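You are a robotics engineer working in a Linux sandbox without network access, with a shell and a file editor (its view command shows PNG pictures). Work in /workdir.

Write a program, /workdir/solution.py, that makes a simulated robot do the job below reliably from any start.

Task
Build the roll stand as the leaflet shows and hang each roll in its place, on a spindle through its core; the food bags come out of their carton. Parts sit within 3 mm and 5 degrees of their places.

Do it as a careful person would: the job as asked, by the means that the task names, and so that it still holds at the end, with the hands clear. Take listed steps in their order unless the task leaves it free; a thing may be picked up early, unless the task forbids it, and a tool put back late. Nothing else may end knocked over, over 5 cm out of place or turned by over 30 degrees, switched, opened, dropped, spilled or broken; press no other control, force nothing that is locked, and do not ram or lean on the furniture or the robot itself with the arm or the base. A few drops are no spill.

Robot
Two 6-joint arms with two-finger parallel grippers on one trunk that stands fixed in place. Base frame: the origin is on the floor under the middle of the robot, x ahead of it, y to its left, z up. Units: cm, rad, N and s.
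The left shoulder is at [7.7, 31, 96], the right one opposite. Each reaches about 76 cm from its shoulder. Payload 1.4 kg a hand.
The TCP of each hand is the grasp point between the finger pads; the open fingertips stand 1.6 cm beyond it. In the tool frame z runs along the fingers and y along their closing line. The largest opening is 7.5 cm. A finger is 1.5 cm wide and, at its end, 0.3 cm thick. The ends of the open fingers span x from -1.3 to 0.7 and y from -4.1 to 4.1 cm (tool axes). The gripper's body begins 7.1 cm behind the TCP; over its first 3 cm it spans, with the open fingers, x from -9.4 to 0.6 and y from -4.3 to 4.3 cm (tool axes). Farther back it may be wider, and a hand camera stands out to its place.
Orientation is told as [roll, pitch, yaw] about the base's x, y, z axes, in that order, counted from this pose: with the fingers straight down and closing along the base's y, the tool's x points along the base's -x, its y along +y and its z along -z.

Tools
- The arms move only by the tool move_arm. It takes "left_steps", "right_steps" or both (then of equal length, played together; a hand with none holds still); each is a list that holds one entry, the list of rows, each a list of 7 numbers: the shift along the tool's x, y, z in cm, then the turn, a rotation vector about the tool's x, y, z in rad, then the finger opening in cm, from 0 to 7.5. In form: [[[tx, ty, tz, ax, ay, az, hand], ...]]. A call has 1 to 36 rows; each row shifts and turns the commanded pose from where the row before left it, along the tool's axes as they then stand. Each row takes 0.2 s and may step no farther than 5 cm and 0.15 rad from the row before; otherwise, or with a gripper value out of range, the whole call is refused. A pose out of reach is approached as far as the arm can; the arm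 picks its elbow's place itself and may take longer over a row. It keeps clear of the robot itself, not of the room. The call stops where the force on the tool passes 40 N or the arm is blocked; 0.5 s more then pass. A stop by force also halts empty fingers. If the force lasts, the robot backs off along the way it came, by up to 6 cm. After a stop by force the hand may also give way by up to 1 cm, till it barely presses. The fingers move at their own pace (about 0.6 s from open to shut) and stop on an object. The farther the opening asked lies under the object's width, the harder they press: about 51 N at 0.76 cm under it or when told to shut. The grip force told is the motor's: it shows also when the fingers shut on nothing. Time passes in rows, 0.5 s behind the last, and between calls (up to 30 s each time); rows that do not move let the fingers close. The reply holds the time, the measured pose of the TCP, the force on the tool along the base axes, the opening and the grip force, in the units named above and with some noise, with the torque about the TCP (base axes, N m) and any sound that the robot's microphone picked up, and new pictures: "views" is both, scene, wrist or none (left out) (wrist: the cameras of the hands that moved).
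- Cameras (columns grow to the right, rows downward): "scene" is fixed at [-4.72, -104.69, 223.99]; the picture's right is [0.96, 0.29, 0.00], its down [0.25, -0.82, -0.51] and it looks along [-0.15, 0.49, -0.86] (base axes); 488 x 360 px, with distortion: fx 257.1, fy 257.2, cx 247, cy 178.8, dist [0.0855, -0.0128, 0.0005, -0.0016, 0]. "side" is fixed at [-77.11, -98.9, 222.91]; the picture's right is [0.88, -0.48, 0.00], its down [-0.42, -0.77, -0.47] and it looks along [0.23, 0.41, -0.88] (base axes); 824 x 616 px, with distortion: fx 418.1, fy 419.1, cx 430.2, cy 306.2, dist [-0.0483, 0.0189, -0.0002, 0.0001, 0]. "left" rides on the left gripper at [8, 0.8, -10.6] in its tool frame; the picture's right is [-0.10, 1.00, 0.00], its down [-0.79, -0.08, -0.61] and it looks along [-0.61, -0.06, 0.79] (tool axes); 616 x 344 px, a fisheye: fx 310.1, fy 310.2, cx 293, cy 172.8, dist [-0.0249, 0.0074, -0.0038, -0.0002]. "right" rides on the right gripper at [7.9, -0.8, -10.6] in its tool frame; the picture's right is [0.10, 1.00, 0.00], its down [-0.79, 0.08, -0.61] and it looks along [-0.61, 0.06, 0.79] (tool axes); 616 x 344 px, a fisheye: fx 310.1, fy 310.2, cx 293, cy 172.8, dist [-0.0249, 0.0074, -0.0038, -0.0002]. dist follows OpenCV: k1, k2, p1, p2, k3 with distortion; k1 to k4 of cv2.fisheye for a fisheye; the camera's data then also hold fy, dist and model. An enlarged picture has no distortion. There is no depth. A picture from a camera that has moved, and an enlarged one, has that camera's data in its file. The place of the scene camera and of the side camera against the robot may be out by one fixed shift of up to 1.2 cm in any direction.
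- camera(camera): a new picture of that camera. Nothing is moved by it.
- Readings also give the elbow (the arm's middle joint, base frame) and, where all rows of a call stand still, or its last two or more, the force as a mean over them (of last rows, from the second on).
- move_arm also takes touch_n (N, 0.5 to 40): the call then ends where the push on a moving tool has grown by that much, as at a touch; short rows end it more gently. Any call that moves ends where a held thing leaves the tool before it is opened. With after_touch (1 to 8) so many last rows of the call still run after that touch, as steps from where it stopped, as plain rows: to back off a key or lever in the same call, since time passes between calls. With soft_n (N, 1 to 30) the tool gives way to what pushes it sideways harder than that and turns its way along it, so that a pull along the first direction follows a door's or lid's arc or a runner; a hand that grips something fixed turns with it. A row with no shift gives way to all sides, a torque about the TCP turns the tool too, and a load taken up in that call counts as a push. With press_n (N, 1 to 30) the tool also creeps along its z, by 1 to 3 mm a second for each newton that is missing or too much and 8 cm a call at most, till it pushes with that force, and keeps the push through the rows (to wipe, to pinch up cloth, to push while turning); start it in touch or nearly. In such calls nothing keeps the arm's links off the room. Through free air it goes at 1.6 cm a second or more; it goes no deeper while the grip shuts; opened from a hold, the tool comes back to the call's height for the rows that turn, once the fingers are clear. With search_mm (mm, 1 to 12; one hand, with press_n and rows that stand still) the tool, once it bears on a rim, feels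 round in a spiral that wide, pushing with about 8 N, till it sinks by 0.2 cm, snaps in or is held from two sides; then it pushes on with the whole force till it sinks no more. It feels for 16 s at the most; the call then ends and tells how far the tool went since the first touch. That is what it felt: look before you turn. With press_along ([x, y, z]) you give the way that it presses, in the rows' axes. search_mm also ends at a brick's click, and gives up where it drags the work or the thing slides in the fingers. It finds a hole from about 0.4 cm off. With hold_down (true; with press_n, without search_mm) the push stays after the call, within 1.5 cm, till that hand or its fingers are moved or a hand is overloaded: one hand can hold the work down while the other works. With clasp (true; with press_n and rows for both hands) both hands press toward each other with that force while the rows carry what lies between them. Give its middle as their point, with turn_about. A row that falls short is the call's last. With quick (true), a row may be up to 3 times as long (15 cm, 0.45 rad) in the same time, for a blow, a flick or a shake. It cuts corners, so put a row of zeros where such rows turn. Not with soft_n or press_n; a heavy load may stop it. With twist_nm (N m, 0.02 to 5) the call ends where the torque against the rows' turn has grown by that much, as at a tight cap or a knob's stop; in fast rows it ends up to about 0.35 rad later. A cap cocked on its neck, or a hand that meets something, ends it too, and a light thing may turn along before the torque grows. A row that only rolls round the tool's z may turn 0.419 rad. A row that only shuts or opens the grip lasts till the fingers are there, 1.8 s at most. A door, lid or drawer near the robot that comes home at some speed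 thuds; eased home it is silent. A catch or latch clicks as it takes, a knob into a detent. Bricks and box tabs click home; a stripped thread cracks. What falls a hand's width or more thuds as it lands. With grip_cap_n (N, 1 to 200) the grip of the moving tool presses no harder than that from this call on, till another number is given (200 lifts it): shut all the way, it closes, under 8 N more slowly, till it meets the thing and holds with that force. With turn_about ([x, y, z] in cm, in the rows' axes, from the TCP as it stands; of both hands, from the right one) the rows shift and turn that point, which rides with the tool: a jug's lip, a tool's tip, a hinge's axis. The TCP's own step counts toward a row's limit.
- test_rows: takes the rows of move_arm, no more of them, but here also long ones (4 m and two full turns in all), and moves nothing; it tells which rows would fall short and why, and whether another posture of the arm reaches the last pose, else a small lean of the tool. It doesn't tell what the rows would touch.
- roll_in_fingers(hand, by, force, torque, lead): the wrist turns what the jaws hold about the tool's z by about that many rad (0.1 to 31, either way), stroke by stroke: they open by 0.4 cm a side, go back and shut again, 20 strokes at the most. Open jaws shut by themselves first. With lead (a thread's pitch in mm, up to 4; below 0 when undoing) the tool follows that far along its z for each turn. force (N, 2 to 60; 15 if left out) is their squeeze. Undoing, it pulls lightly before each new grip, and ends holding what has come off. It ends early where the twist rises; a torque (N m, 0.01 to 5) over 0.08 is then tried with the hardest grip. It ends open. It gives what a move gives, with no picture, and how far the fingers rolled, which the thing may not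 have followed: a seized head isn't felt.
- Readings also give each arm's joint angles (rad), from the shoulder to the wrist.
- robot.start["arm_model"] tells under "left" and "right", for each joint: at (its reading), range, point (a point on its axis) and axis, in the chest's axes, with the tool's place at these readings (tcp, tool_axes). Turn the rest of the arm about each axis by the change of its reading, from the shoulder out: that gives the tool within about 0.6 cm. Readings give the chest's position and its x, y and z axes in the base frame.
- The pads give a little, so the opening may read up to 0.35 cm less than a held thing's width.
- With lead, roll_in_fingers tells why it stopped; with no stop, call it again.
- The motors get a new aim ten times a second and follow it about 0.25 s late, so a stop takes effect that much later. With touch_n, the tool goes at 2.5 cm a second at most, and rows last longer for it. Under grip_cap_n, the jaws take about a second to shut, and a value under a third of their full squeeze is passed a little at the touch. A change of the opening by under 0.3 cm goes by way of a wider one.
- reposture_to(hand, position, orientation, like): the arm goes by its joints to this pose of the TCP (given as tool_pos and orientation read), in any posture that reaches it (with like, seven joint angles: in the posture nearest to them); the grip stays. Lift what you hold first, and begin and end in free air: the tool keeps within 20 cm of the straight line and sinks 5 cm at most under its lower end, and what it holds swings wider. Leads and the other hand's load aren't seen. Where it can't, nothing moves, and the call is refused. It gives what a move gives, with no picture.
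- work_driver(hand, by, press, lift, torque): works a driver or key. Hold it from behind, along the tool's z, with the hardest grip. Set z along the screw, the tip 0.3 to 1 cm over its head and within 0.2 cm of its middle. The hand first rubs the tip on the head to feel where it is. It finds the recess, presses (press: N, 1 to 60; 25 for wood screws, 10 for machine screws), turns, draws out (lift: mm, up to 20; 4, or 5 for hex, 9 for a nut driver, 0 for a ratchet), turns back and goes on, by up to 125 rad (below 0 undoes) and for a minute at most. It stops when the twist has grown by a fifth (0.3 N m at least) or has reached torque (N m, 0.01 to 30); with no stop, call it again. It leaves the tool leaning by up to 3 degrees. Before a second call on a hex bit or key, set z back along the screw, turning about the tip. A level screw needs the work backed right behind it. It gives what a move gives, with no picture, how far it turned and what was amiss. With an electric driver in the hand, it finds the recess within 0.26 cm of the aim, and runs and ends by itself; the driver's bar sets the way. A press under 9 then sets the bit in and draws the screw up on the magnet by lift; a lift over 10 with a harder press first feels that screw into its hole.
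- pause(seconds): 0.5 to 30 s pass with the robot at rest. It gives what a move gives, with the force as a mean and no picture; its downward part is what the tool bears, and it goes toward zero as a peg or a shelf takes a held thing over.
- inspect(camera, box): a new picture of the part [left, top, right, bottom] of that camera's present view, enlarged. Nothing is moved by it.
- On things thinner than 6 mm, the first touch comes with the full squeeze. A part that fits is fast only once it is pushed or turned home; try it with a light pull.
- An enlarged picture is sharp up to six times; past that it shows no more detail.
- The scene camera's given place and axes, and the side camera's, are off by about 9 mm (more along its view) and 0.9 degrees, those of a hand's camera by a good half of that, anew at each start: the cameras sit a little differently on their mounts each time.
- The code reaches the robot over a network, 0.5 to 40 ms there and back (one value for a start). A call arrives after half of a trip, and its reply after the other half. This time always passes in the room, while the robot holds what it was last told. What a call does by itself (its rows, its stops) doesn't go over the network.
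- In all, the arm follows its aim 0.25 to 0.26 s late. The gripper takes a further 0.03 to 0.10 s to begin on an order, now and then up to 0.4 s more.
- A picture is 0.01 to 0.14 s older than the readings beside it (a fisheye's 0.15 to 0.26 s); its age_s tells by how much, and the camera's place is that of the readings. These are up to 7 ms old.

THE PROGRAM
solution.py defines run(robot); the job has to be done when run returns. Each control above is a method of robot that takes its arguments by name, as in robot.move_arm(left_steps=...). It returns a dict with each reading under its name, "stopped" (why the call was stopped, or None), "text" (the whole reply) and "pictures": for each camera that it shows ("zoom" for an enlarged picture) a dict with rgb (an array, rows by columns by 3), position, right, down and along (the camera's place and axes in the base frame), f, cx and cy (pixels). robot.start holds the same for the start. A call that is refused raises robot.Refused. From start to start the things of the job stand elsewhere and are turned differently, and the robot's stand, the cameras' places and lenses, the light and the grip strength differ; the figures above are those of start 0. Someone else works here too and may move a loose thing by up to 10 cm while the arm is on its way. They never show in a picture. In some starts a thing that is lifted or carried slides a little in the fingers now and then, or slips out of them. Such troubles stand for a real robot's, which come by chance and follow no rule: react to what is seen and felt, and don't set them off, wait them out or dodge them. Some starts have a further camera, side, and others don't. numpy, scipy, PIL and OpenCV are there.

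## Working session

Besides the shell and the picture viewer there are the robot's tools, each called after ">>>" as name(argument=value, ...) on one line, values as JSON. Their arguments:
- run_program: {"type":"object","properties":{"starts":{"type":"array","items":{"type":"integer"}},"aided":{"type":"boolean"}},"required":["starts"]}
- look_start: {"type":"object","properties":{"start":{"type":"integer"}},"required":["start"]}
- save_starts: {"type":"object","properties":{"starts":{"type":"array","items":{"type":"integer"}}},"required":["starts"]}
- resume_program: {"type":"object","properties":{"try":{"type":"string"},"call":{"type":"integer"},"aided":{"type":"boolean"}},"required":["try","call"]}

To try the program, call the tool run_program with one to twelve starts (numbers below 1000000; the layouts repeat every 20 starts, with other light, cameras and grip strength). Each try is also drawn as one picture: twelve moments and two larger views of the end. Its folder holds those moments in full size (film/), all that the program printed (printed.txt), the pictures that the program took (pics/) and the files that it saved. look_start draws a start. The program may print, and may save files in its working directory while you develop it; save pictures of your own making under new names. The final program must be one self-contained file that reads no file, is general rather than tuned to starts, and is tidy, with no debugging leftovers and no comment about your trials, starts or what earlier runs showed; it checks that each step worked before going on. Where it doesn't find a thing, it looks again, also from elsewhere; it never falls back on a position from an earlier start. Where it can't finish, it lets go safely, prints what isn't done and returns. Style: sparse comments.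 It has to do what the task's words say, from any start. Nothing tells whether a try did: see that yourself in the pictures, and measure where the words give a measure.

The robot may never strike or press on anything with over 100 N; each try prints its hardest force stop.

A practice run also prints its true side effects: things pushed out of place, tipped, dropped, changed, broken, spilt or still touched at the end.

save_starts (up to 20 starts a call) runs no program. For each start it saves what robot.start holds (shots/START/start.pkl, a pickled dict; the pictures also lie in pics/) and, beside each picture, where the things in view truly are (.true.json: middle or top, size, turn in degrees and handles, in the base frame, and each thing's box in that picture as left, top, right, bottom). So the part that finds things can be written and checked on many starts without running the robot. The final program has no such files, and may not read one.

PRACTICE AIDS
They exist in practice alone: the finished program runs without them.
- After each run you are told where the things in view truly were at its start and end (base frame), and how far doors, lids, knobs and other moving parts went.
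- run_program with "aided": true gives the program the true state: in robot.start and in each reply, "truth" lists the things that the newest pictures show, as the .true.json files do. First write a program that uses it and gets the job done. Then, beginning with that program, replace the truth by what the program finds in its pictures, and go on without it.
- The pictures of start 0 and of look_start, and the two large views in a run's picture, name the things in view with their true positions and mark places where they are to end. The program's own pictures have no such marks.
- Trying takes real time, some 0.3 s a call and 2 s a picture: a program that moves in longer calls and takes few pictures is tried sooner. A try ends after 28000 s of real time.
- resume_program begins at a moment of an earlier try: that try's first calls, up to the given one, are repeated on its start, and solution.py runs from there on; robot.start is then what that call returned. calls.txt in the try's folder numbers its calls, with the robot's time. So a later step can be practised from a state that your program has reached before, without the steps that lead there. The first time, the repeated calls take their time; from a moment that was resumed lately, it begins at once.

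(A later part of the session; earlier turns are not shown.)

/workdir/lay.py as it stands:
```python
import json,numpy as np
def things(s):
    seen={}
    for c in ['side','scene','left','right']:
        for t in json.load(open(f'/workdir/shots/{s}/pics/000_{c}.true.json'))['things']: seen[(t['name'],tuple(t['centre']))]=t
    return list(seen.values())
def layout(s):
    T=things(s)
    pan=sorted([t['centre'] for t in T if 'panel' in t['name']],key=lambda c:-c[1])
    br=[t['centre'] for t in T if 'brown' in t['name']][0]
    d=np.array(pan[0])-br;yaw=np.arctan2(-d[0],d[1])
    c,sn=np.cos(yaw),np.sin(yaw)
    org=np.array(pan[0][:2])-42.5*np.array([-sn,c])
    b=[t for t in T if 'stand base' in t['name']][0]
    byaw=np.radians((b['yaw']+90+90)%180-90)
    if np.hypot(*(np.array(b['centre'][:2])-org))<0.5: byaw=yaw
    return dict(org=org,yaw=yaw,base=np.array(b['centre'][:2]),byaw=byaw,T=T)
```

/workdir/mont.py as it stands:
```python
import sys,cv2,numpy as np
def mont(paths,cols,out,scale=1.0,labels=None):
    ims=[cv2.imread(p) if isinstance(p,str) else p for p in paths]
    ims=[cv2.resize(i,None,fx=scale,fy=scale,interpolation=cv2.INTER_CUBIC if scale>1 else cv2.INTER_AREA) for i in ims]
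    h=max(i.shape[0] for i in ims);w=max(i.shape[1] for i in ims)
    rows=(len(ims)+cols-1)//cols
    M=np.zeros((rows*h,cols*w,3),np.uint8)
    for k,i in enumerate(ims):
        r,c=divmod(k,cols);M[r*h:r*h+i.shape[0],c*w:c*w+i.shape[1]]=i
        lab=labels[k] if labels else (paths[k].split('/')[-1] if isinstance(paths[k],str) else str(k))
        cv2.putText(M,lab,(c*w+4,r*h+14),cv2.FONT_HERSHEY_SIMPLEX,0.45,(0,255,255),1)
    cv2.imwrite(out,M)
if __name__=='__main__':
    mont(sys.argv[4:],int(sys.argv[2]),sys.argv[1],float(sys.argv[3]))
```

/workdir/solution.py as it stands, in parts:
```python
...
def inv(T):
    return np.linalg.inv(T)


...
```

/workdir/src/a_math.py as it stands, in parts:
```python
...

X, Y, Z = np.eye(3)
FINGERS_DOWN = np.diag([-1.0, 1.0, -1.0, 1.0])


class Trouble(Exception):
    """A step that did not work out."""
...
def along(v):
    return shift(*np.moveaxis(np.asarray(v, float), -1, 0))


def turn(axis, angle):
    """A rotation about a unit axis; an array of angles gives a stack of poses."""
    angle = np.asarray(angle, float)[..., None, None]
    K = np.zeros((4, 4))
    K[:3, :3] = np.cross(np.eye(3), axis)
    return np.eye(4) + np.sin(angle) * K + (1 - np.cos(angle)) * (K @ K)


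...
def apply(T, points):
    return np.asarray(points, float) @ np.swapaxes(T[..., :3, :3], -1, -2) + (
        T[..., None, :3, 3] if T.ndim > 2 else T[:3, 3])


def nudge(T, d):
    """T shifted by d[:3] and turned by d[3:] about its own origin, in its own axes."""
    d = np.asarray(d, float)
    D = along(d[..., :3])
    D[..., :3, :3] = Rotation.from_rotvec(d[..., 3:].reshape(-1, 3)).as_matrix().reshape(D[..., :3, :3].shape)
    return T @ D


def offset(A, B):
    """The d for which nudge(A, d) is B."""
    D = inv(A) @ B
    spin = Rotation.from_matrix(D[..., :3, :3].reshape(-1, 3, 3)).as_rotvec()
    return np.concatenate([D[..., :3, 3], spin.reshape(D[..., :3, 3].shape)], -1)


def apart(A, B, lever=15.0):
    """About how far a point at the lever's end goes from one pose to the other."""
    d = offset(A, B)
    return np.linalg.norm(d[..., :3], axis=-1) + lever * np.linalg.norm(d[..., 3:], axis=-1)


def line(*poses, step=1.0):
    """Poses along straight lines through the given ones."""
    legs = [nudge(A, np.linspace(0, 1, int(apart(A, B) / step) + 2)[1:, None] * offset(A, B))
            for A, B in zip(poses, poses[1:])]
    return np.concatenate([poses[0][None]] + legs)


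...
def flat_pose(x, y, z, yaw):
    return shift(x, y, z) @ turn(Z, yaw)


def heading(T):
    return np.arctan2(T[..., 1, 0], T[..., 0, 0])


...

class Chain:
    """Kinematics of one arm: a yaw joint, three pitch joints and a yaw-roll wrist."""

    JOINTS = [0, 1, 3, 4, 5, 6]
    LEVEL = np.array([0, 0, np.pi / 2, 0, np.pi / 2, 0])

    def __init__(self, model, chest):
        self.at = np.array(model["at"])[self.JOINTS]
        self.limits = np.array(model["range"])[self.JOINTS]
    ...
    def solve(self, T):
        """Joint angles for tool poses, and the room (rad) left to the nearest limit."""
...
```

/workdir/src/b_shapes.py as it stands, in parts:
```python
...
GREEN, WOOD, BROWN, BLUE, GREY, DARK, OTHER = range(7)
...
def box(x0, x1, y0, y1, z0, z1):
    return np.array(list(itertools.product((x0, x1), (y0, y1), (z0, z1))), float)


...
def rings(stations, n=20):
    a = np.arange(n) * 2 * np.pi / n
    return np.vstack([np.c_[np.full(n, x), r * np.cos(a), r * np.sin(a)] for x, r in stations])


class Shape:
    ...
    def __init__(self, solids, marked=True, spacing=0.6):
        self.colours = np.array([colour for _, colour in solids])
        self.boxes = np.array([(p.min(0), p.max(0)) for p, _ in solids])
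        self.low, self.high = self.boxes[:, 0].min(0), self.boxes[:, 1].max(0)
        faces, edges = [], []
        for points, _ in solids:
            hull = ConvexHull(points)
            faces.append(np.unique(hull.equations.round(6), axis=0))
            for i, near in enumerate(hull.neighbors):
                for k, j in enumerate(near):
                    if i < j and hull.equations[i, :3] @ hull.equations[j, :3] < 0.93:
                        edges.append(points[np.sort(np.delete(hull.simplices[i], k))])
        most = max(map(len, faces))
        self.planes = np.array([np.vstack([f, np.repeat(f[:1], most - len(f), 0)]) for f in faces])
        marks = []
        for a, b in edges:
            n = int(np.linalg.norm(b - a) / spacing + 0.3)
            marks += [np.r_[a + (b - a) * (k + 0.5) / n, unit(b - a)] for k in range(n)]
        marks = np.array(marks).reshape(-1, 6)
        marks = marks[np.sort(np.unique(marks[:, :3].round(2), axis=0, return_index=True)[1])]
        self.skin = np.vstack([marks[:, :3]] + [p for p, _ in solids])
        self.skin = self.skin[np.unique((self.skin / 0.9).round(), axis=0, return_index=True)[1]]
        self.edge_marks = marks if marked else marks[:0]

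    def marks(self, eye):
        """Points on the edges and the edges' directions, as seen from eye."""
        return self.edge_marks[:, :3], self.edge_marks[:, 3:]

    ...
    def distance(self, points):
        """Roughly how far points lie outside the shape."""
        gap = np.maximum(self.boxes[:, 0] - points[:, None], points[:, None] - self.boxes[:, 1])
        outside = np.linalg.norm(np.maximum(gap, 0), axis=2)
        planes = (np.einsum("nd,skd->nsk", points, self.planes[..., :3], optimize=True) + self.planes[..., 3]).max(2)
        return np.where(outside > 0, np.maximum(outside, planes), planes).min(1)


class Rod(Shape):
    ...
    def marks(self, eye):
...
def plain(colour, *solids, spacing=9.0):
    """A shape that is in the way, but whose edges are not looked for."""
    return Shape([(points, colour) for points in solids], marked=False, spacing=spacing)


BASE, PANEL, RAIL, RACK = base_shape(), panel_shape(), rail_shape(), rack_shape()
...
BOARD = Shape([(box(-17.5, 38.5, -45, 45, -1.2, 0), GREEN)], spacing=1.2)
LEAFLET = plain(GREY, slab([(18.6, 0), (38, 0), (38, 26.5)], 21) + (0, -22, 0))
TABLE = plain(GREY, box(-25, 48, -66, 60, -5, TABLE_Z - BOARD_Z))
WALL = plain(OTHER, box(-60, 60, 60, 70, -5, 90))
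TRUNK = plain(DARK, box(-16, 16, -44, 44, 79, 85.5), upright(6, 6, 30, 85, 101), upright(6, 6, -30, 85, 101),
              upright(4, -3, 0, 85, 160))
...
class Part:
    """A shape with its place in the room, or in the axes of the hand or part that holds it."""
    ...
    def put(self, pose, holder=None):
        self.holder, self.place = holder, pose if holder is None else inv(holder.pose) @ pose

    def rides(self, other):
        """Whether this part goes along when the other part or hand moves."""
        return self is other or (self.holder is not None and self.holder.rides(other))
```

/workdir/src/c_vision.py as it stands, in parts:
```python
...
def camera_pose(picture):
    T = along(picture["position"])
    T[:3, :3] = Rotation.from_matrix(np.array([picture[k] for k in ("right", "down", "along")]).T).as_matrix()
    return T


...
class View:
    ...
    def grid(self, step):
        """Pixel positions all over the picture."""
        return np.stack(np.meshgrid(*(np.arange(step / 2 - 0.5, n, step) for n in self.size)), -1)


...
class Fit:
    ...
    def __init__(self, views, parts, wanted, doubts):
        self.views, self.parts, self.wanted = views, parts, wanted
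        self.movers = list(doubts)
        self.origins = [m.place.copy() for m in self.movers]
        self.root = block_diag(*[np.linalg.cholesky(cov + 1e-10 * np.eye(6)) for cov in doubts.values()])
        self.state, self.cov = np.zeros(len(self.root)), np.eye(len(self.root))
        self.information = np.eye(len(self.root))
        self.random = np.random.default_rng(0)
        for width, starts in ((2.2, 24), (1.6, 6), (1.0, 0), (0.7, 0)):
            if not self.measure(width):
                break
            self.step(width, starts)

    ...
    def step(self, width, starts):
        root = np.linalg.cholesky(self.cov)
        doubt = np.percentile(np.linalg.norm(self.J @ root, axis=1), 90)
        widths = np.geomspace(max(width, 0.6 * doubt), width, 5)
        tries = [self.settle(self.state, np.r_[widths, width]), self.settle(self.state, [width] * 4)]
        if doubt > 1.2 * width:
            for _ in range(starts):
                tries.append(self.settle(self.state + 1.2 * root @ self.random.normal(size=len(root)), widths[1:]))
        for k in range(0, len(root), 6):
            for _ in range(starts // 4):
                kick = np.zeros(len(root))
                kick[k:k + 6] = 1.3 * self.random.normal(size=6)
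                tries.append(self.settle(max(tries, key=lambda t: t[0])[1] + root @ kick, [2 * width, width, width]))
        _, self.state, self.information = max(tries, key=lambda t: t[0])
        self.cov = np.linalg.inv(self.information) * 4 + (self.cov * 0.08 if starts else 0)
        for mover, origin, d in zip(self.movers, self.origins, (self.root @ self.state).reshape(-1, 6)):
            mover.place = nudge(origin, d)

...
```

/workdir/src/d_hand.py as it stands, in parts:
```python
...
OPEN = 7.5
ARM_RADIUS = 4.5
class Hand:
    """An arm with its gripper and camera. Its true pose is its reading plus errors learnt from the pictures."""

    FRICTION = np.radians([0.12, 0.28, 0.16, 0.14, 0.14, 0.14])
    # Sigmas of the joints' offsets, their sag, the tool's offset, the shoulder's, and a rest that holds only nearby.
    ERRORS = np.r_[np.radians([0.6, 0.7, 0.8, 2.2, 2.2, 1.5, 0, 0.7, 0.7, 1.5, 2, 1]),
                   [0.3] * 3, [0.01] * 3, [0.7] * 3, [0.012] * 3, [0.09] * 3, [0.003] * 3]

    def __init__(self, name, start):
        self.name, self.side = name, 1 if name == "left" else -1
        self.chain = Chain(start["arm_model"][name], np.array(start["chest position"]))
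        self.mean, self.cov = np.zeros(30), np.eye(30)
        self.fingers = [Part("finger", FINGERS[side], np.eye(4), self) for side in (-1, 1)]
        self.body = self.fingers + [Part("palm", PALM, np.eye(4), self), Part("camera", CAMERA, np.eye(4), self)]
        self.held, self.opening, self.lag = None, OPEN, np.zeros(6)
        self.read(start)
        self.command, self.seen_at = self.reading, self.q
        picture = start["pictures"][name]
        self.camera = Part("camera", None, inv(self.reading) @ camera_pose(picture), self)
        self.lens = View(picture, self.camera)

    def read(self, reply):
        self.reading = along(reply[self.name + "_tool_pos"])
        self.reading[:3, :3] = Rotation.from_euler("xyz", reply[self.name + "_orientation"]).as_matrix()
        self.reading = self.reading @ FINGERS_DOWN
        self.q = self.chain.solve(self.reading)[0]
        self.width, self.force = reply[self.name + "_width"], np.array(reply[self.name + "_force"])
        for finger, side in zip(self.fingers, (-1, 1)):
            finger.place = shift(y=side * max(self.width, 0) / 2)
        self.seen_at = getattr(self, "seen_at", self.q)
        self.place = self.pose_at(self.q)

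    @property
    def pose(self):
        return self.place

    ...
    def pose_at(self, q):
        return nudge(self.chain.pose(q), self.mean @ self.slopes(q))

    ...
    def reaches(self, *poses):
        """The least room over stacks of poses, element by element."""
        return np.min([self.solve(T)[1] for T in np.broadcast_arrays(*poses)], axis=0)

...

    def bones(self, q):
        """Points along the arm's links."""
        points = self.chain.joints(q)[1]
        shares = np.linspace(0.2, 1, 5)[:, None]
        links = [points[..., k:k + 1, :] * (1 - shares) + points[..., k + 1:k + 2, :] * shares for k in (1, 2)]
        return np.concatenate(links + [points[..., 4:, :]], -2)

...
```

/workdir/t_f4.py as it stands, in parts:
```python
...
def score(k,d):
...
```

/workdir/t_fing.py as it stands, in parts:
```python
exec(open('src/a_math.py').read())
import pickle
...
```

View /workdir/v/s.png

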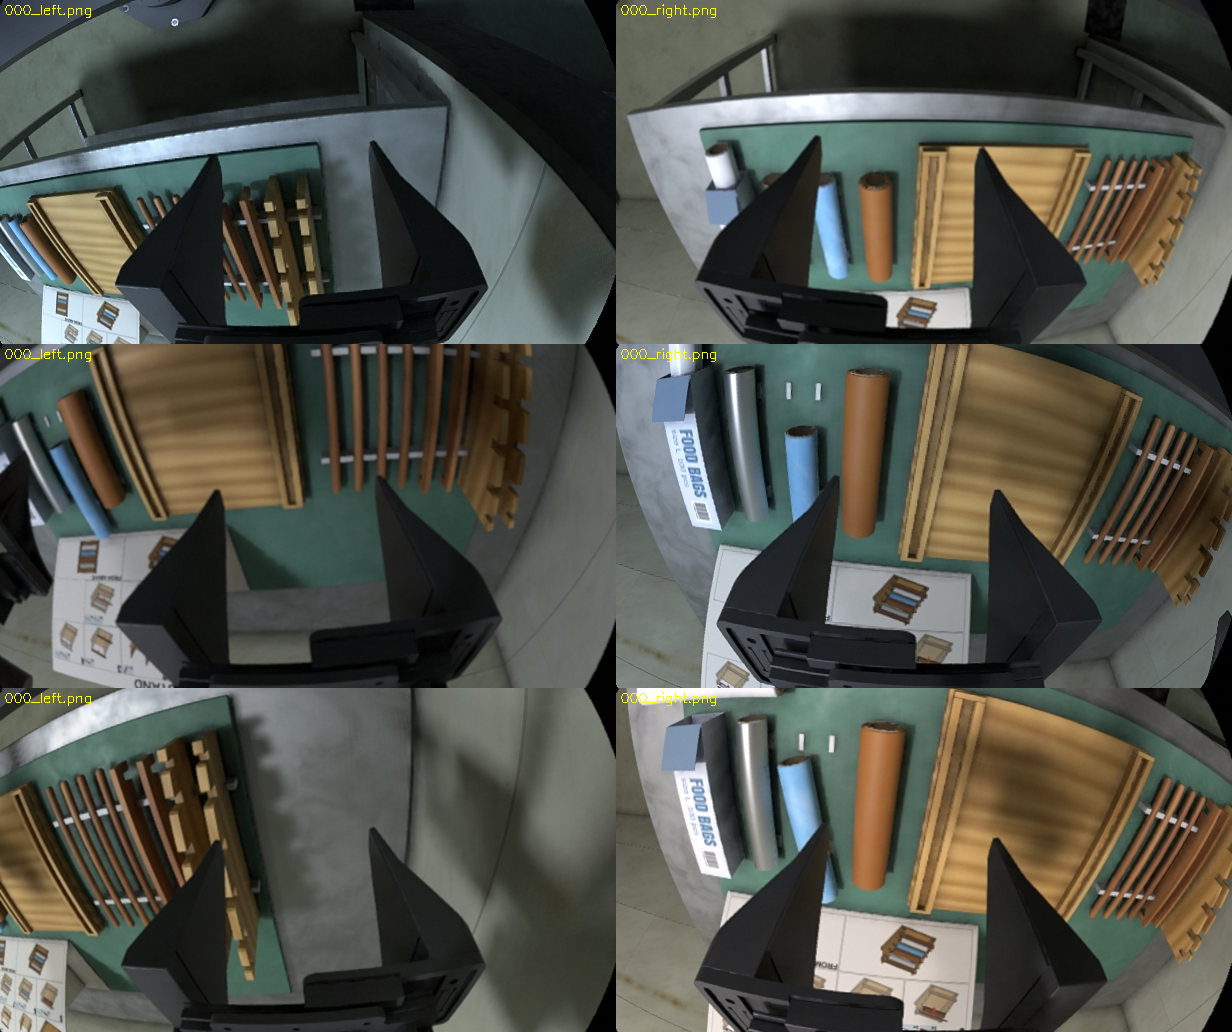

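```bash
cd /workdir && cat t_fit.py t_cal.py t_base.py; cat runs/009_start20/solution.py | tail -50; cat shots/0/pics/000_right.true.json | head -c 2500; python3 -c "
import pickle
s=pickle.load(open('shots/0/start.pkl','rb'))
print(s.keys()); print({k:(v if k!='rgb' else v.shape) for k,v in s['pictures']['left'].items()})
print(s['arm_model']['left'])
"
```

```text
from dev import *
import sys
s=int(sys.argv[1]);L=pickle.load(open(f'runs/008_start{s}/cal.pkl','rb'))['log'];P=truth_parts(s);ims=[]
for i in map(int,sys.argv[2:]):
    l=L[i];h=l['h'];T=rpy(l['rd'][h+'_tool_pos'],l['rd'][h+'_orientation']);hd=H(T,inv(T)@camera_pose(l['pic']))
    t=time.time();v=View(l['pic'],hd);parts=P+hand_parts(hd,l['rd'][h+'_width']);t1=time.time()
    for _ in range(2): f=Fit([v],parts,P,{hd:spread(.7,.7,.7,2.5,2.5,2.5)}).run()
    d=offset(T,hd.pose);print(i,h,d[:3],np.degrees(d[3:]),f.support(*P),np.sqrt(np.diag(f.doubt(hd)))*[1,1,1,57,57,57],round(t1-t,2),round(time.time()-t1,2))
    ims.append(draw(v,parts,P,1.5))
mont(ims,2,'v/a.png')
from dev import *
import sys
# fit every calibration view against the true layout, save poses
out={}
for s in (3,4,12):
    C=pickle.load(open(f'runs/008_start{s}/cal.pkl','rb'));L=C['log'];P=truth_parts(s);res=[]
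    W=[p for p in P if p.name not in('carton','base','rack')]
    for i,l in enumerate(L):
        h=l['h'];T=rpy(l['rd'][h+'_tool_pos'],l['rd'][h+'_orientation']);hd=H(T,inv(T)@camera_pose(l['pic']))
        v=View(l['pic'],hd);parts=P+hand_parts(hd,l['rd'][h+'_width'])
        for k in range(2): f=Fit([v],parts,P if k==0 else W,{hd:spread(.7,.7,.7,2.5,2.5,2.5)}).run()
        d=offset(T,hd.pose);res.append(dict(h=h,T=T,true=hd.pose,mount=hd.mount,cov=f.doubt(hd),sup=f.support(*W),cmd=l['cmd'],q=l['rd'][h+'_joint angles'],w=l['rd'][h+'_width']))
        print(s,i,h[0],d[:3],np.degrees(d[3:]),f.support(*W)[0],round(f.support(*W)[1],2),flush=True)
    out[s]=res
pickle.dump(out,open('calfit.pkl','wb'))
from dev import *
F=pickle.load(open('calfit.pkl','rb'))
def mk(pl=14.8,pw=13.1,pt=1.2,wo=1.5,wi=1.5,top=2.8,end=14.1,eo=14.8,ew=1.5,inner=.57,ch=.2,cd=.3):
    solids=[box(-pl,pl,-pw,pw,0,pt)]
    for sy in(-1,1):
        for s,o in((1,wo),(-1,wi)):
            wall=[(inner,pt),(o,pt),(o,top),(inner+ch,top),(inner,top-cd)]
            solids.append((slab(wall,end)[:,[1,0,2]]*(1,s,1)+(0,11.2,0))*(1,sy,1))
            solids.append(box(s*end,s*eo,sy*11.2-ew,sy*11.2+ew,pt,top))
    return Shape([(s,WOOD) for s in solids])
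V=[]
for s in (3,4):
    L=pickle.load(open(f'runs/008_start{s}/cal.pkl','rb'))['log'];P=truth_parts(s)
    for i in list(range(6,22))+list(range(27,43)):
        r=F[s][i];hd=H(r['true'],r['mount'])
        if r['sup'][0]<400: continue
        V.append((View(L[i]['pic'],hd),P+hand_parts(hd,r['w']),P[3]))
print(len(V))
# residuals per edge: signed offset histogram in cm along the mark's pull
import collections
def per_edge(shape):
    acc=collections.defaultdict(list)
    for v,parts,b in V:
        b.shape=shape;m=outline(v,parts,[b]);pl,me=edges_near(v,m,6,1)
        p=apply(inv(b.pose),m['point']);pull=m['pull']@b.pose[:3,:3]
        for q,u,d,w,sd in zip(p,pull,pl[:,0],me[:,0],m['sides']):
            if w<0.15: continue
            k=np.argmin(np.linalg.norm(shape.edge_marks[:,:3]-q,axis=1));t=np.abs(shape.edge_marks[k,3:]).argmax()
            key=tuple(np.round(np.abs(q),2) if 0 else [None if a==t else float(round(abs(q[a]),2)) for a in range(3)])
            acc[key].append((*(u*np.sign(q+1e-9)),d))
    for k,a in sorted(acc.items(),key=lambda kv:-len(kv[1])):
        a=np.array(a)
        if len(a)<25: continue
        ax=[i for i in range(3) if k[i] is not None];A=a[:,ax];w=np.ones(len(a))
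        for _ in range(30):
            x=np.linalg.solve(A.T@(A*w[:,None])+np.eye(2)*20,A.T@(w*a[:,3]));r=a[:,3]-A@x;w=1/(1+(r/.5)**2)**2
        print(k,len(a),'move',x,'inl',round((abs(r)<1).mean(),2),'raw inl',round((abs(a[:,3])<1).mean(),2),'sd',np.sqrt(np.diag(np.linalg.inv(A.T@(A*w[:,None])))).round(3))
import sys
per_edge(mk(**eval(sys.argv[1])))
    def pose(self, q):
        return self.links(q)[..., 5, :, :] @ self.tool

    def solve(self, T):
        """Joint angles for tool poses, and the room (rad) left to the nearest limit."""
        M = T @ inv(self.tool)
        R = M[..., :3, :3]
        w = R @ self.wrist + M[..., :3, 3] - self.points[0]
        yaw = np.arctan2(w[..., 1], w[..., 0])
        R = turn(Z, -yaw)[..., :3, :3] @ R
        side = np.arcsin(np.clip(R[..., 1, 0], -1, 1))
        pitch = np.arctan2(-R[..., 2, 0], R[..., 0, 0])
        roll = np.arctan2(-R[..., 1, 2], R[..., 1, 1])
        plane = [p[0] - 1j * p[2] for p in (*(self.points[:4] - self.points[0]), self.wrist - self.points[0])]
        upper, fore, last = np.diff(plane[1:])
        span = np.hypot(w[..., 0], w[..., 1]) - 1j * w[..., 2] - plane[1] - last * np.exp(1j * pitch)
        bend = (abs(span) ** 2 - abs(upper) ** 2 - abs(fore) ** 2) / (2 * abs(upper) * abs(fore))
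        elbow = np.arccos(np.clip(bend, -1, 1)) - np.angle(fore / upper)
        shoulder = np.angle(span / (upper + fore * np.exp(1j * elbow)))
        signs = np.sign([self.axes[i, k] for i, k in enumerate((2, 1, 1, 1, 2, 0))])
        q = self.LEVEL + signs * np.stack([yaw, shoulder, elbow, wrap(pitch - shoulder - elbow), side, roll], -1)
        return q, np.where(abs(bend) < 1, self.room(q), -abs(bend))

    def room(self, q):
        straight = 0.6 * (q[..., 2] - 0.35)
        return np.minimum(np.minimum(q - self.limits[:, 0], self.limits[:, 1] - q).min(-1), straight)
import pickle
def rpy(p,o):
    T=shift(*p);T[:3,:3]=Rotation.from_euler('xyz',o).as_matrix();return T@FINGERS_DOWN
def run(robot):
    s=robot.start;log=[];probe=[]
    ch={h:Chain(s['arm_model'][h],np.array([0,0,96.])) for h in('left','right')}
    cmd={h:rpy(s[h+'_tool_pos'],s[h+'_orientation']) for h in ch}
    for g in (7.5,4,1):
        r=robot.move_arm(left_steps=[[[0]*6+[g]]*5],right_steps=[[[0]*6+[g]]*5],views='wrist')
        for h in ch:
            z=robot.inspect(camera=h,box=[185,80,405,260])
            log.append(dict(h=h,rd={k:v for k,v in r.items() if k not in('pictures','truth')},pic=r['pictures'][h],zoom=z['pictures']['zoom']))
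    rng=np.random.default_rng(int(s['left_tool_pos'][0]*100))
    n=0
    while n<110:
        h='right'
        T=rpy([rng.uniform(8,30),rng.uniform(-55,5),rng.uniform(75,98)],[rng.uniform(-.5,.5),rng.uniform(-.6,.5),rng.choice([0,0,rng.uniform(-1.7,1.7)])])
        if ch[h].solve(T)[1]<0.03: continue
        A=T.copy();A[0,3]=36;A[2,3]=min(T[2,3],92)
        if ch[h].solve(A)[1]<0.03: continue
        rows=[[*map(float,offset(cmd[h],A)),7.5],[*map(float,offset(A,T)),7.5]]
        r=robot.test_rows(right_steps=[rows]);n+=1
        probe.append(dict(T=T,A=A,r={k:v for k,v in r.items() if k not in('pictures','truth')}))
    pickle.dump(dict(log=log,probe=probe,model=s['arm_model']),open('cal.pkl','wb'))
{"time_s": 0.0, "things": [{"name": "roll stand base", "centre": [55.5, 0.2, 76.1], "size": [26.2, 29.6, 2.8], "yaw": -90.0, "tilt": 0, "foot_top_z": [74.7, 77.5], "box": [294, 141, 475, 290]}, {"name": "slotted side panel", "centre": [55.3, 42.7, 80.9], "size": [28.0, 1.0, 11.8], "yaw": 0.0, "tilt": 0, "foot_top_z": [75.0, 86.8], "box": [531, 153, 586, 287]}, {"name": "notched tie rail", "centre": [55.3, 35.1, 77.1], "size": [26.0, 0.8, 3.2], "yaw": 0.0, "tilt": 0, "foot_top_z": [75.5, 78.7], "box": [500, 157, 559, 264]}, {"name": "slotted side panel", "centre": [55.3, 38.9, 80.9], "size": [28.0, 1.0, 11.8], "yaw": 0.0, "tilt": 0, "foot_top_z": [75.0, 86.8], "box": [504, 152, 577, 295]}, {"name": "notched tie rail", "centre": [55.4, 31.3, 77.1], "size": [26.0, 0.8, 3.2], "yaw": 0.0, "tilt": 0, "foot_top_z": [75.5, 78.7], "box": [486, 156, 548, 266]}, {"name": "roll spindle", "centre": [55.4, 28.0, 76.5], "size": [26.2, 1.2, 1.2], "yaw": 0.0, "tilt": 9, "foot_top_z": [75.8, 77.2], "box": [478, 157, 533, 262]}, {"name": "white food bag roll", "centre": [50.2, -40.6, 77.0],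 "size": [20.0, 4.0, 4.0], "yaw": 0.0, "tilt": 0, "foot_top_z": [74.9, 79.0], "box": [89, 142, 125, 191]}, {"name": "roll spindle", "centre": [55.4, 24.7, 76.5], "size": [26.2, 1.2, 1.2], "yaw": 0.0, "tilt": 9, "foot_top_z": [75.8, 77.2], "box": [466, 157, 521, 264]}, {"name": "blue cling film roll", "centre": [55.7, -25.9, 76.5], "size": [20.0, 3.6, 3.6], "yaw": 0.0, "tilt": 0, "foot_top_z": [74.7, 78.3], "box": [199, 173, 234, 280]}, {"name": "roll spindle", "centre": [55.4, 21.4, 76.5], "size": [26.2, 1.2, 1.2], "yaw": 0.0, "tilt": 9, "foot_top_z": [75.8, 77.2], "box": [457, 158, 509, 262]}, {"name": "brown baking paper roll", "centre": [55.6, -18.6, 76.9], "size": [20.0, 4.3, 4.3], "yaw": 0.0, "tilt": 0, "foot_top_z": [74.7, 79.0], "box": [242, 171, 277, 283]}, {"name": "roll spindle", "centre": [55.4, 18.1, 76.5], "size": [26.2, 1.2, 1.2], "yaw": 0.0, "tilt": 9, "foot_top_z": [75.8, 77.2], "box": [450, 158, 496, 253]}, {"name": "silver foil roll", "centre": [55.7, -33.2, 76.5], "size": [20.0, 3.5, 3.5], "yaw": 0.0, "tilt": 0, "foot_top_z": [74.7, 78.2], "box": [144, 173, 166, 191]}, {"name": "opened carton", "centre": [56.0, -40.5, 78.3], "size": [5.4, 21.5, 7.2], "yaw": -90.0, "tilt": 0, "foot_top_z": [74.7, 81.9], "box": [88, 170, 142, 233]}]}dict_keys(['stopped', 'text', 't', 'left_tool_pos', 'left_orientation', 'left_force', 'left_moment', 'left_width', 'left_grip_force', 'left_joint angles', 'left_elbow', 'right_tool_pos', 'right_orientation', 'right_force', 'right_moment', 'right_width', 'right_grip_force', 'right_joint angles', 'right_elbow', 'chest position', 'chest axes', 'pictures', 'arm_model'])
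{'position': array([ 18.89,  46.14, 107.37]), 'right': array([0.0969, 0.9952, 0.011 ]), 'down': array([ 0.7919, -0.0838,  0.6049]), 'along': array([ 0.603 , -0.0499, -0.7962]), 'f': 310.1, 'cx': 293.0, 'cy': 172.8, 'fy': 310.2, 'dist': array([-0.0249,  0.0074, -0.0038, -0.0002]), 'model': 'fisheye', 'age_s': 0.193, 'rgb': (344, 616, 3)}
{'at': [-0.54716, 0.09303, 0.0, 1.78687, 1.26135, 1.58441, -0.54681], 'range': [[-2.58309, 3.01942], [-1.53589, 2.05949], [0.0, 0.0], [0.03491, 3.05433], [-1.53589, 1.53589], [0.03491, 3.10669], [-2.05949, 2.05949]], 'point': [[6.0, 30.0, -4.09], [7.71, 31.04, 0.0], [7.71, 31.04, 0.0], [9.8, 32.31, 26.29], [31.3, 45.4, 24.55], [34.67, 47.46, 17.15], [31.27, 45.45, 13.62]], 'axis': [[0.0, 0.0, -1.0], [-0.5202, 0.854, 0.0], [0.0, 0.0, 0.0], [-0.5202, 0.854, 0.0], [-0.5202, 0.854, 0.0], [0.854, 0.5202, 0.0003], [0.0069, -0.0118, 0.9999]], 'slides': [False, False, False, False, False, False, False], 'tcp': [26.78, 45.6, 0.55], 'tool_axes': [[-1.0, -0.0003, 0.0069], [-0.0002, 0.9999, 0.0118], [-0.0069, 0.0118, -0.9999]]}
```

```bash
cd /workdir && python3 - <<'E'
from dev import *
ims=[];labs=[]
for s in range(20):
    st=pickle.load(open(f'shots/{s}/start.pkl','rb'));p=st['pictures']['scene'];L=layout(s)
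    T=camera_pose(p);c=apply(inv(T),[*L['org'],76.]);uv=np.array([p['cx'],p['cy']])+p['f']*c[:2]/c[2]
    im=cv2.copyMakeBorder(p['rgb'][...,::-1],100,100,100,100,cv2.BORDER_CONSTANT);u,v=(uv+100).astype(int)
    r=int(p['f']*55/c[2]);ims.append(cv2.resize(im[max(v-r,0):v+r,max(u-r,0):u+r],(300,300),interpolation=cv2.INTER_CUBIC));labs.append(f"{s} {T[:3,3].round()} f{p['f']:.0f}")
    print(s,T[:3,3].round(),p['f'],p['rgb'].shape,round(c[2]),list(st['pictures']))
mont(ims,5,'v/s.png',labels=labs)
E
```

```text
0 [  -5. -105.  224.] 257.1 (360, 488, 3) 170 ['scene', 'right', 'left', 'side']
1 [-115. -126.  184.] 277.9 (360, 488, 3) 209 ['scene', 'right', 'left', 'side']
2 [ 66.  -8. 215.] 240.3 (360, 488, 3) 131 ['scene', 'right', 'left', 'side']
3 [ -99. -129.  185.] 267.5 (360, 488, 3) 205 ['scene', 'right', 'left', 'side']
4 [ -76. -147.  183.] 239.0 (360, 488, 3) 194 ['scene', 'right', 'left', 'side']
5 [-128.  -97.  198.] 218.8 (360, 488, 3) 211 ['scene', 'right', 'left', 'side']
6 [-139. -149.  191.] 379.4 (360, 488, 3) 254 ['scene', 'right', 'left', 'side']
7 [-124. -128.  181.] 245.4 (360, 488, 3) 212 ['scene', 'right', 'left', 'side']
8 [ -76. -112.  217.] 273.3 (360, 488, 3) 196 ['scene', 'right', 'left', 'side']
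9 [ -71. -102.  220.] 263.0 (360, 488, 3) 191 ['scene', 'right', 'left', 'side']
10 [ -84. -111.  224.] 259.2 (360, 488, 3) 197 ['scene', 'right', 'left', 'side']
11 [-131. -146.  191.] 384.7 (360, 488, 3) 252 ['scene', 'right', 'left', 'side']
12 [ -98. -102.  209.] 246.7 (360, 488, 3) 204 ['scene', 'right', 'left', 'side']
13 [ -18. -162.  223.] 307.3 (360, 488, 3) 213 ['scene', 'right', 'left', 'side']
14 [ -90. -175.  203.] 323.2 (360, 488, 3) 235 ['scene', 'right', 'left', 'side']
15 [ -92. -108.  216.] 227.0 (360, 488, 3) 202 ['scene', 'right', 'left', 'side']
16 [ 43. -69. 220.] 240.3 (360, 488, 3) 150 ['scene', 'right', 'left', 'side']
17 [ -26. -155.  170.] 232.7 (360, 488, 3) 176 ['scene', 'right', 'left', 'side']
18 [-113. -165.  189.] 346.5 (360, 488, 3) 245 ['scene', 'right', 'left', 'side']
19 [ -64. -140.  198.] 243.5 (360, 488, 3) 185 ['scene', 'right', 'left', 'side']
```

View /workdir/v/s.png

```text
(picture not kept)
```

```bash
cd /workdir && python3 --version && df -h /workdir | tail -1 && python3 - <<'E'
import re
p='src/d_hand.py';s=open(p).read()
s=s.replace('''        self.held, self.opening, self.lag = None, OPEN, np.zeros(6)
        self.read(start)
        self.command, self.seen_at = self.reading, self.q
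''','''        lengths = np.linalg.norm(np.diff(self.chain.points[1:5], axis=0), axis=1)
        self.arm = [Part("arm", plain(OTHER, rings([(-2, ARM_RADIUS), (n + 2, ARM_RADIUS)], 8)), None) for n in lengths]
        self.held, self.opening, self.lag, self.seen_at = None, OPEN, np.zeros(6), np.zeros(6)
        self.read(start)
        self.command = self.reading
''')
s=s.replace('''        self.seen_at = getattr(self, "seen_at", self.q)
        self.place = self.pose_at(self.q)
''','''        self.place = self.pose_at(self.q)
        joints = self.chain.joints(self.q)[1]
        for link, a, b in zip(self.arm, joints[1:], joints[2:]):
            link.place = along(a) @ pointing(b - a)
''')
s=s.replace("[0.3] * 3, [0.01] * 3, [0.7] * 3, [0.012] * 3, [0.09] * 3, [0.003] * 3]","[0.3] * 3, [0.01] * 3, 1.2, 1.2, 0.5, 0.008, 0.008, 0.025, [0.09] * 3, [0.003] * 3]")
s=s.replace('''    def bones(self, q):''','''    def shoulder(self):
        return self.chain.points[0] + (self.mean * self.ERRORS)[18:21]

    def bones(self, q):''')
open(p,'w').write(s)
p='src/a_math.py';s=open(p).read()
s=s.replace('''def heading(T):''','''def pointing(v):
    """The rotation that takes x along v and leaves y level."""
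    return turn(Z, np.arctan2(v[1], v[0])) @ turn(Y, -np.arctan2(v[2], np.hypot(v[0], v[1])))


def heading(T):''')
s=s.replace('''class Chain:''','''def grid(*axes):
    """All combinations of the given values, one array for each axis."""
    return [a.ravel() for a in np.meshgrid(*axes, indexing="ij")]


def climb(score, widths, first=4000, rounds=9):
    """The point of highest score within these widths about zero, by random search."""
    random = np.random.default_rng(0)
    tries = random.uniform(-1, 1, (first, len(widths))) * widths
    for k in range(rounds):
        scores = np.concatenate([score(some) for some in np.array_split(tries, len(tries) // 300)])
        best = tries[np.argsort(-scores)[:20]]
        tries = np.repeat(best, 30, 0) + random.normal(size=(600, len(widths))) * widths * 0.2 * 0.7 ** k
        tries = np.vstack([best, np.clip(tries, -np.array(widths), widths)])
    return best[0]


class Chain:''')
s=s.replace("X, Y, Z = np.eye(3)\n","X, Y, Z = np.eye(3)\nRANDOM = np.random.default_rng(1)\n")
s=s.replace("    random = np.random.default_rng(0)\n    tries = random.uniform","    tries = RANDOM.uniform").replace("+ random.normal(size=(600","+ RANDOM.normal(size=(600")
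open(p,'w').write(s)
p='src/b_shapes.py';s=open(p).read()
s=s.replace('''        faces, edges = [], []
        for points, _ in solids:
            hull = ConvexHull(points)
''','''        faces, edges, corners = [], [], []
        for points, _ in solids:
            hull = ConvexHull(points)
            corners += [points, points[hull.simplices].mean(1)]
''').replace("np.vstack([marks[:, :3]] + [p for p, _ in solids])","np.vstack(corners[::2] + [marks[:, :3]] + corners[1::2])")
open(p,'w').write(s)
p='src/c_vision.py';s=open(p).read()
s=s.replace("        self.random = np.random.default_rng(0)\n","").replace("self.random.normal","RANDOM.normal")
open(p,'w').write(s)
E
cat > src/e_cell.py <<'E'


# ---------------------------------------------------------------- moving

FAR = 8.0
JOINT_LEVERS = np.array([45, 50, 35, 25, 22, 15])


class Cell:
    """The robot among the things that it knows of."""

    def __init__(self, robot):
        self.robot = robot
        self.hands = self.left, self.right = [Hand(name, robot.start) for name in ("left", "right")]
        self.board, self.trunk = Part("board", BOARD, np.eye(4)), Part("trunk", TRUNK, np.eye(4))
        shapes = {"rack": RACK, "leaflet": LEAFLET, "table": TABLE, "wall": WALL}
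        self.fixtures = [self.board, self.trunk] + [Part(*item, np.eye(4), self.board) for item in shapes.items()]
        self.things = []

    def other(self, hand):
        return self.left if hand is self.right else self.right

    def limbs(self, *hands):
        """The parts of these arms, and what they carry."""
        return [p for hand in hands for p in hand.body + hand.arm + [t for t in self.things if t.rides(hand)]]

    def still(self):
        return self.fixtures + [t for t in self.things if not any(t.rides(hand) for hand in self.hands)]

    def call(self, control, **arguments):
        reply = getattr(self.robot, control)(**arguments)
        for hand in self.hands:
            hand.read(reply)
        return reply

    def send(self, hand, poses, **options):
        """Commands these poses in turn. Returns None, or why the arm did not get through them."""
        if apart(hand.command, poses[0], 30) > 4.4:
            poses = np.concatenate([line(hand.command, poses[0])[1:-1], poses])
        for some in np.array_split(poses, -(-len(poses) // 36)):
            steps = offset(np.concatenate([hand.command[None], some[:-1]]), some)
            rows = np.c_[steps, np.full(len(steps), hand.opening)].tolist()
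            reply = self.call("move_arm", **{hand.name + "_steps": [rows]}, **options)
            hand.command = some[-1]
            if reply["stopped"] or "as far as the arm can" in reply["text"]:
                hand.command = hand.reading
                return reply["stopped"] or "out of reach"
        return None

    def follow(self, hand, path, pace, free=True, **options):
        """Goes along joint angles. In free air, what the arm falls short by is added to later commands."""
        stopped = self.send(hand, hand.rows(path, pace), **options)
        if free and not stopped:
            hand.lag = np.clip(hand.lag + 0.7 * (path[-1] - hand.q), -0.06, 0.06)
        self.check_hold(hand)
        return stopped

    def check_hold(self, hand):
        if hand.held and hand.width < 0.6 * hand.held.shape.high[1] * 2:
            lost, hand.held = hand.held, None
            for thing in [t for t in self.things if t.rides(lost)]:
                thing.put(thing.pose, self.board)
                self.forget(thing)
            raise Trouble(f"the {lost.name} slipped out of the {hand.name} hand")

    def forget(self, thing):
        """The thing is no longer where it was thought to be."""
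        self.things.remove(thing)

    def slide(self, hand, *targets, pace=1.5, **options):
        """Goes along straight lines."""
        path, room = hand.solve(line(hand.pose, *targets))
        if room[1:].min() < min(room[0], 0) - 0.01:
            raise Trouble(f"the {hand.name} hand cannot reach along its way")
        return self.follow(hand, np.vstack([hand.q, path[1:]]), pace, **options)

    def settle(self, hand, target, within=0.15, lever=10.0):
        """Goes straight to a pose in free air, and corrects till the readings agree."""
        for _ in range(7):
            if apart(hand.pose, target, lever) < within:
                break
            stopped = self.slide(hand, target)
            if stopped:
                raise Trouble(f"the {hand.name} hand was stopped: {stopped}")
            within *= 1.08

    def jaws(self, hand, opening, **options):
        hand.opening = float(np.clip(opening, 0, OPEN))
        self.send(hand, np.array([hand.command] * 3), **options)

    def skin(self, hand):
        """Points all over the gripper and its load, in the tool's axes."""
        loads = [apply(inv(hand.pose) @ t.pose, t.shape.skin) for t in self.things if t.rides(hand)]
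        return np.vstack([hand.skin(hand.width)] + loads)

    def gaps(self, hand, q, skin=None, parts=None):
        """For each row of joint angles, how far arm and skin stay from the parts, up to FAR."""
        skin = self.skin(hand) if skin is None else skin
        parts = self.still() + self.limbs(self.other(hand)) if parts is None else parts
        points = np.concatenate([apply(hand.pose_at(q), skin), hand.bones(q)], 1)
        radius = np.where(np.arange(points.shape[1]) < len(skin), 0, ARM_RADIUS)
        low, high, gaps = points.min(1), points.max(1), np.full(len(q), FAR)
        for part in parts:
            pose, shape = part.pose, part.shape
            corners = apply(pose, box(*np.c_[shape.low, shape.high].ravel()))
            rows = np.flatnonzero(((low < corners.max(0) + FAR) & (high > corners.min(0) - FAR)).all(1))
            local = apply(inv(pose), points[rows])
            least = np.maximum(shape.low - local, local - shape.high).max(2) - radius
            row, k = np.nonzero((least < gaps[rows, None]) & ((radius == 0) | (part is not self.trunk)))
            np.minimum.at(gaps, rows[row], shape.distance(local[row, k]) - radius[k])
        return gaps

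    def route(self, hand, goal, straight, margin):
        """A free path of joint angles to the goal, or None. It keeps the margin but for near its ends."""
        ends = np.array([hand.q, hand.solve(goal)[0]])
        slack = np.minimum(self.gaps(hand, ends) - 0.3, margin)
        share = np.clip(RANDOM.uniform(-0.4, 1.4, (160, 1)), 0, 1)
        if straight:
            between = nudge(hand.pose, share * offset(hand.pose, goal))
        else:
            between = hand.pose_at(ends[0] + share * (ends[1] - ends[0]) + RANDOM.normal(0, 0.12, (160, 6)))
        aside = RANDOM.uniform((-18, -16, -4), (10, 16, 24), (160, 3)) * RANDOM.uniform(0.2, 1, (160, 1))
        q, room = hand.solve(along(aside) @ between)
        nodes = np.vstack([ends, q[room > 0.02]])

        def leg(a, b):
            if straight:
                path, room = hand.solve(line(hand.pose_at(a), hand.pose_at(b), step=2.0))
            else:
                path, room = np.linspace(a, b, int(np.linalg.norm((b - a) * JOINT_LEVERS) / 1.8) + 2), np.ones(3)
            away = np.linalg.norm((path[:, None] - ends) * JOINT_LEVERS, axis=2)
            need = np.minimum((slack + 0.1 * away).min(1), margin)
            return path if (room[1:-1] > 0).all() and (self.gaps(hand, path) >= need).all() else None

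        legs = {(0, 1): leg(*ends)}
        if legs[0, 1] is not None:
            return legs[0, 1]
        nodes = np.vstack([ends, nodes[2:][self.gaps(hand, nodes[2:]) > margin]])
        cost = cdist(nodes * JOINT_LEVERS, nodes * JOINT_LEVERS) + 4
        while len(legs) < 120:
            before = dijkstra(cost, indices=0, return_predecessors=True)[1]
            if before[1] < 0:
                break
            way = [1]
            while way[0]:
                way.insert(0, before[way[0]])
            for a, b in zip(way, way[1:]):
                if (a, b) not in legs:
                    legs[a, b] = leg(nodes[a], nodes[b])
                if legs[a, b] is None:
                    cost[a, b] = cost[b, a] = 0
                    near = np.linalg.norm((nodes[:, None] - nodes[[a, b]]) * JOINT_LEVERS, axis=2) < 10
                    cost[np.ix_(*near.T)] *= 1.3
                    break
            else:
                return np.vstack([legs[pair] for pair in zip(way, way[1:])])
        return None

    def go(self, hand, goal, straight=False, margin=2.5):
        """Goes to a pose around whatever is in the way; straight keeps the load from tilting."""
        if hand.reaches(goal) < -0.01:
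            raise Trouble(f"the {hand.name} hand cannot reach its goal")
        self.make_room(hand, goal[None])
        for share in (1.0, 0.8, 0.5):
            path = self.route(hand, goal, straight, margin * share)
            if path is not None:
                stopped = self.follow(hand, path, 2.0 if straight else 3.0 if hand.held else 3.6)
                if stopped:
                    raise Trouble(f"the {hand.name} hand was stopped: {stopped}")
                return
            if not self.other(hand).held:
                self.park(self.other(hand))
        raise Trouble(f"no free way for the {hand.name} hand")

    def make_room(self, hand, poses):
        """Parks the other hand if it is empty and near these poses."""
        other = self.other(hand)
        if not other.held and self.gaps(hand, hand.solve(poses)[0], parts=self.limbs(other)).min() < 2.5:
            self.park(other)

    def park(self, hand):
        y, yaw = grid(np.arange(26, 50, 4.0), (-0.4, 0, 0.4))
        poses = flat_pose(25, hand.side * y, 104, yaw) @ FINGERS_DOWN
        q, room = hand.solve(poses)
        goal = poses[np.argmax(np.minimum(self.gaps(hand, q), 5) + 0.1 * y - abs(yaw) - 99 * (room < 0.02))]
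        for margin in (3.0, 2.0, 1.0):
            path = self.route(hand, goal, bool(hand.held), margin)
            if path is not None and not self.follow(hand, path, 3.0):
                return
        raise Trouble(f"the {hand.name} hand cannot get out of the way")
E
cat > build.sh <<'E'
#!/bin/bash
# build.sh [dev-suffix]  -> solution.py
cd /workdir; cat src/[a-y]_*.py $@ > solution.py; python3 -c "import ast;ast.parse(open('solution.py').read())" && wc -l solution.py
E
chmod +x build.sh; grep -n "text\|out of reach" runs/00[5-7]*/printed.txt | head -8 | cut -c1-400; grep -rh "far as" runs/*/printed.txt runs/*/calls.txt | head -3 | cut -c1-600; head -5 runs/009_start20/calls.txt | cut -c1-300
```

```text
Python 3.13.15
/dev/vda        252G  1.8G   80G   3% /
runs/007_start4/printed.txt:8:['left hand out of reach, approached as far as the arm can: row 6 (row 6: joint 4, 6 at its end (1 is at the shoulder); short by 0.7 cm and 0.087 rad)', "left joints allow a turn about the tool's z of: [0.175, 0.0]"]
runs/007_start4/printed.txt:25:["left hand out of reach, approached as far as the arm can: row 2 (row 2: the arm can't take that pose from this posture; short by 3.0 cm and 0.0 rad)", "left joints allow a turn about the tool's z of: [0.0, -1.571]"]
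['left hand out of reach, approached as far as the arm can: row 6 (row 6: joint 4, 6 at its end (1 is at the shoulder); short by 0.7 cm and 0.087 rad)', "left joints allow a turn about the tool's z of: [0.175, 0.0]"]
["left hand out of reach, approached as far as the arm can: row 2 (row 2: the arm can't take that pose from this posture; short by 3.0 cm and 0.0 rad)", "left joints allow a turn about the tool's z of: [0.0, -1.571]"]
1 1.6 s move_arm
2 1.6 s inspect
3 1.6 s inspect
4 3.5 s move_arm
5 3.5 s inspect
```

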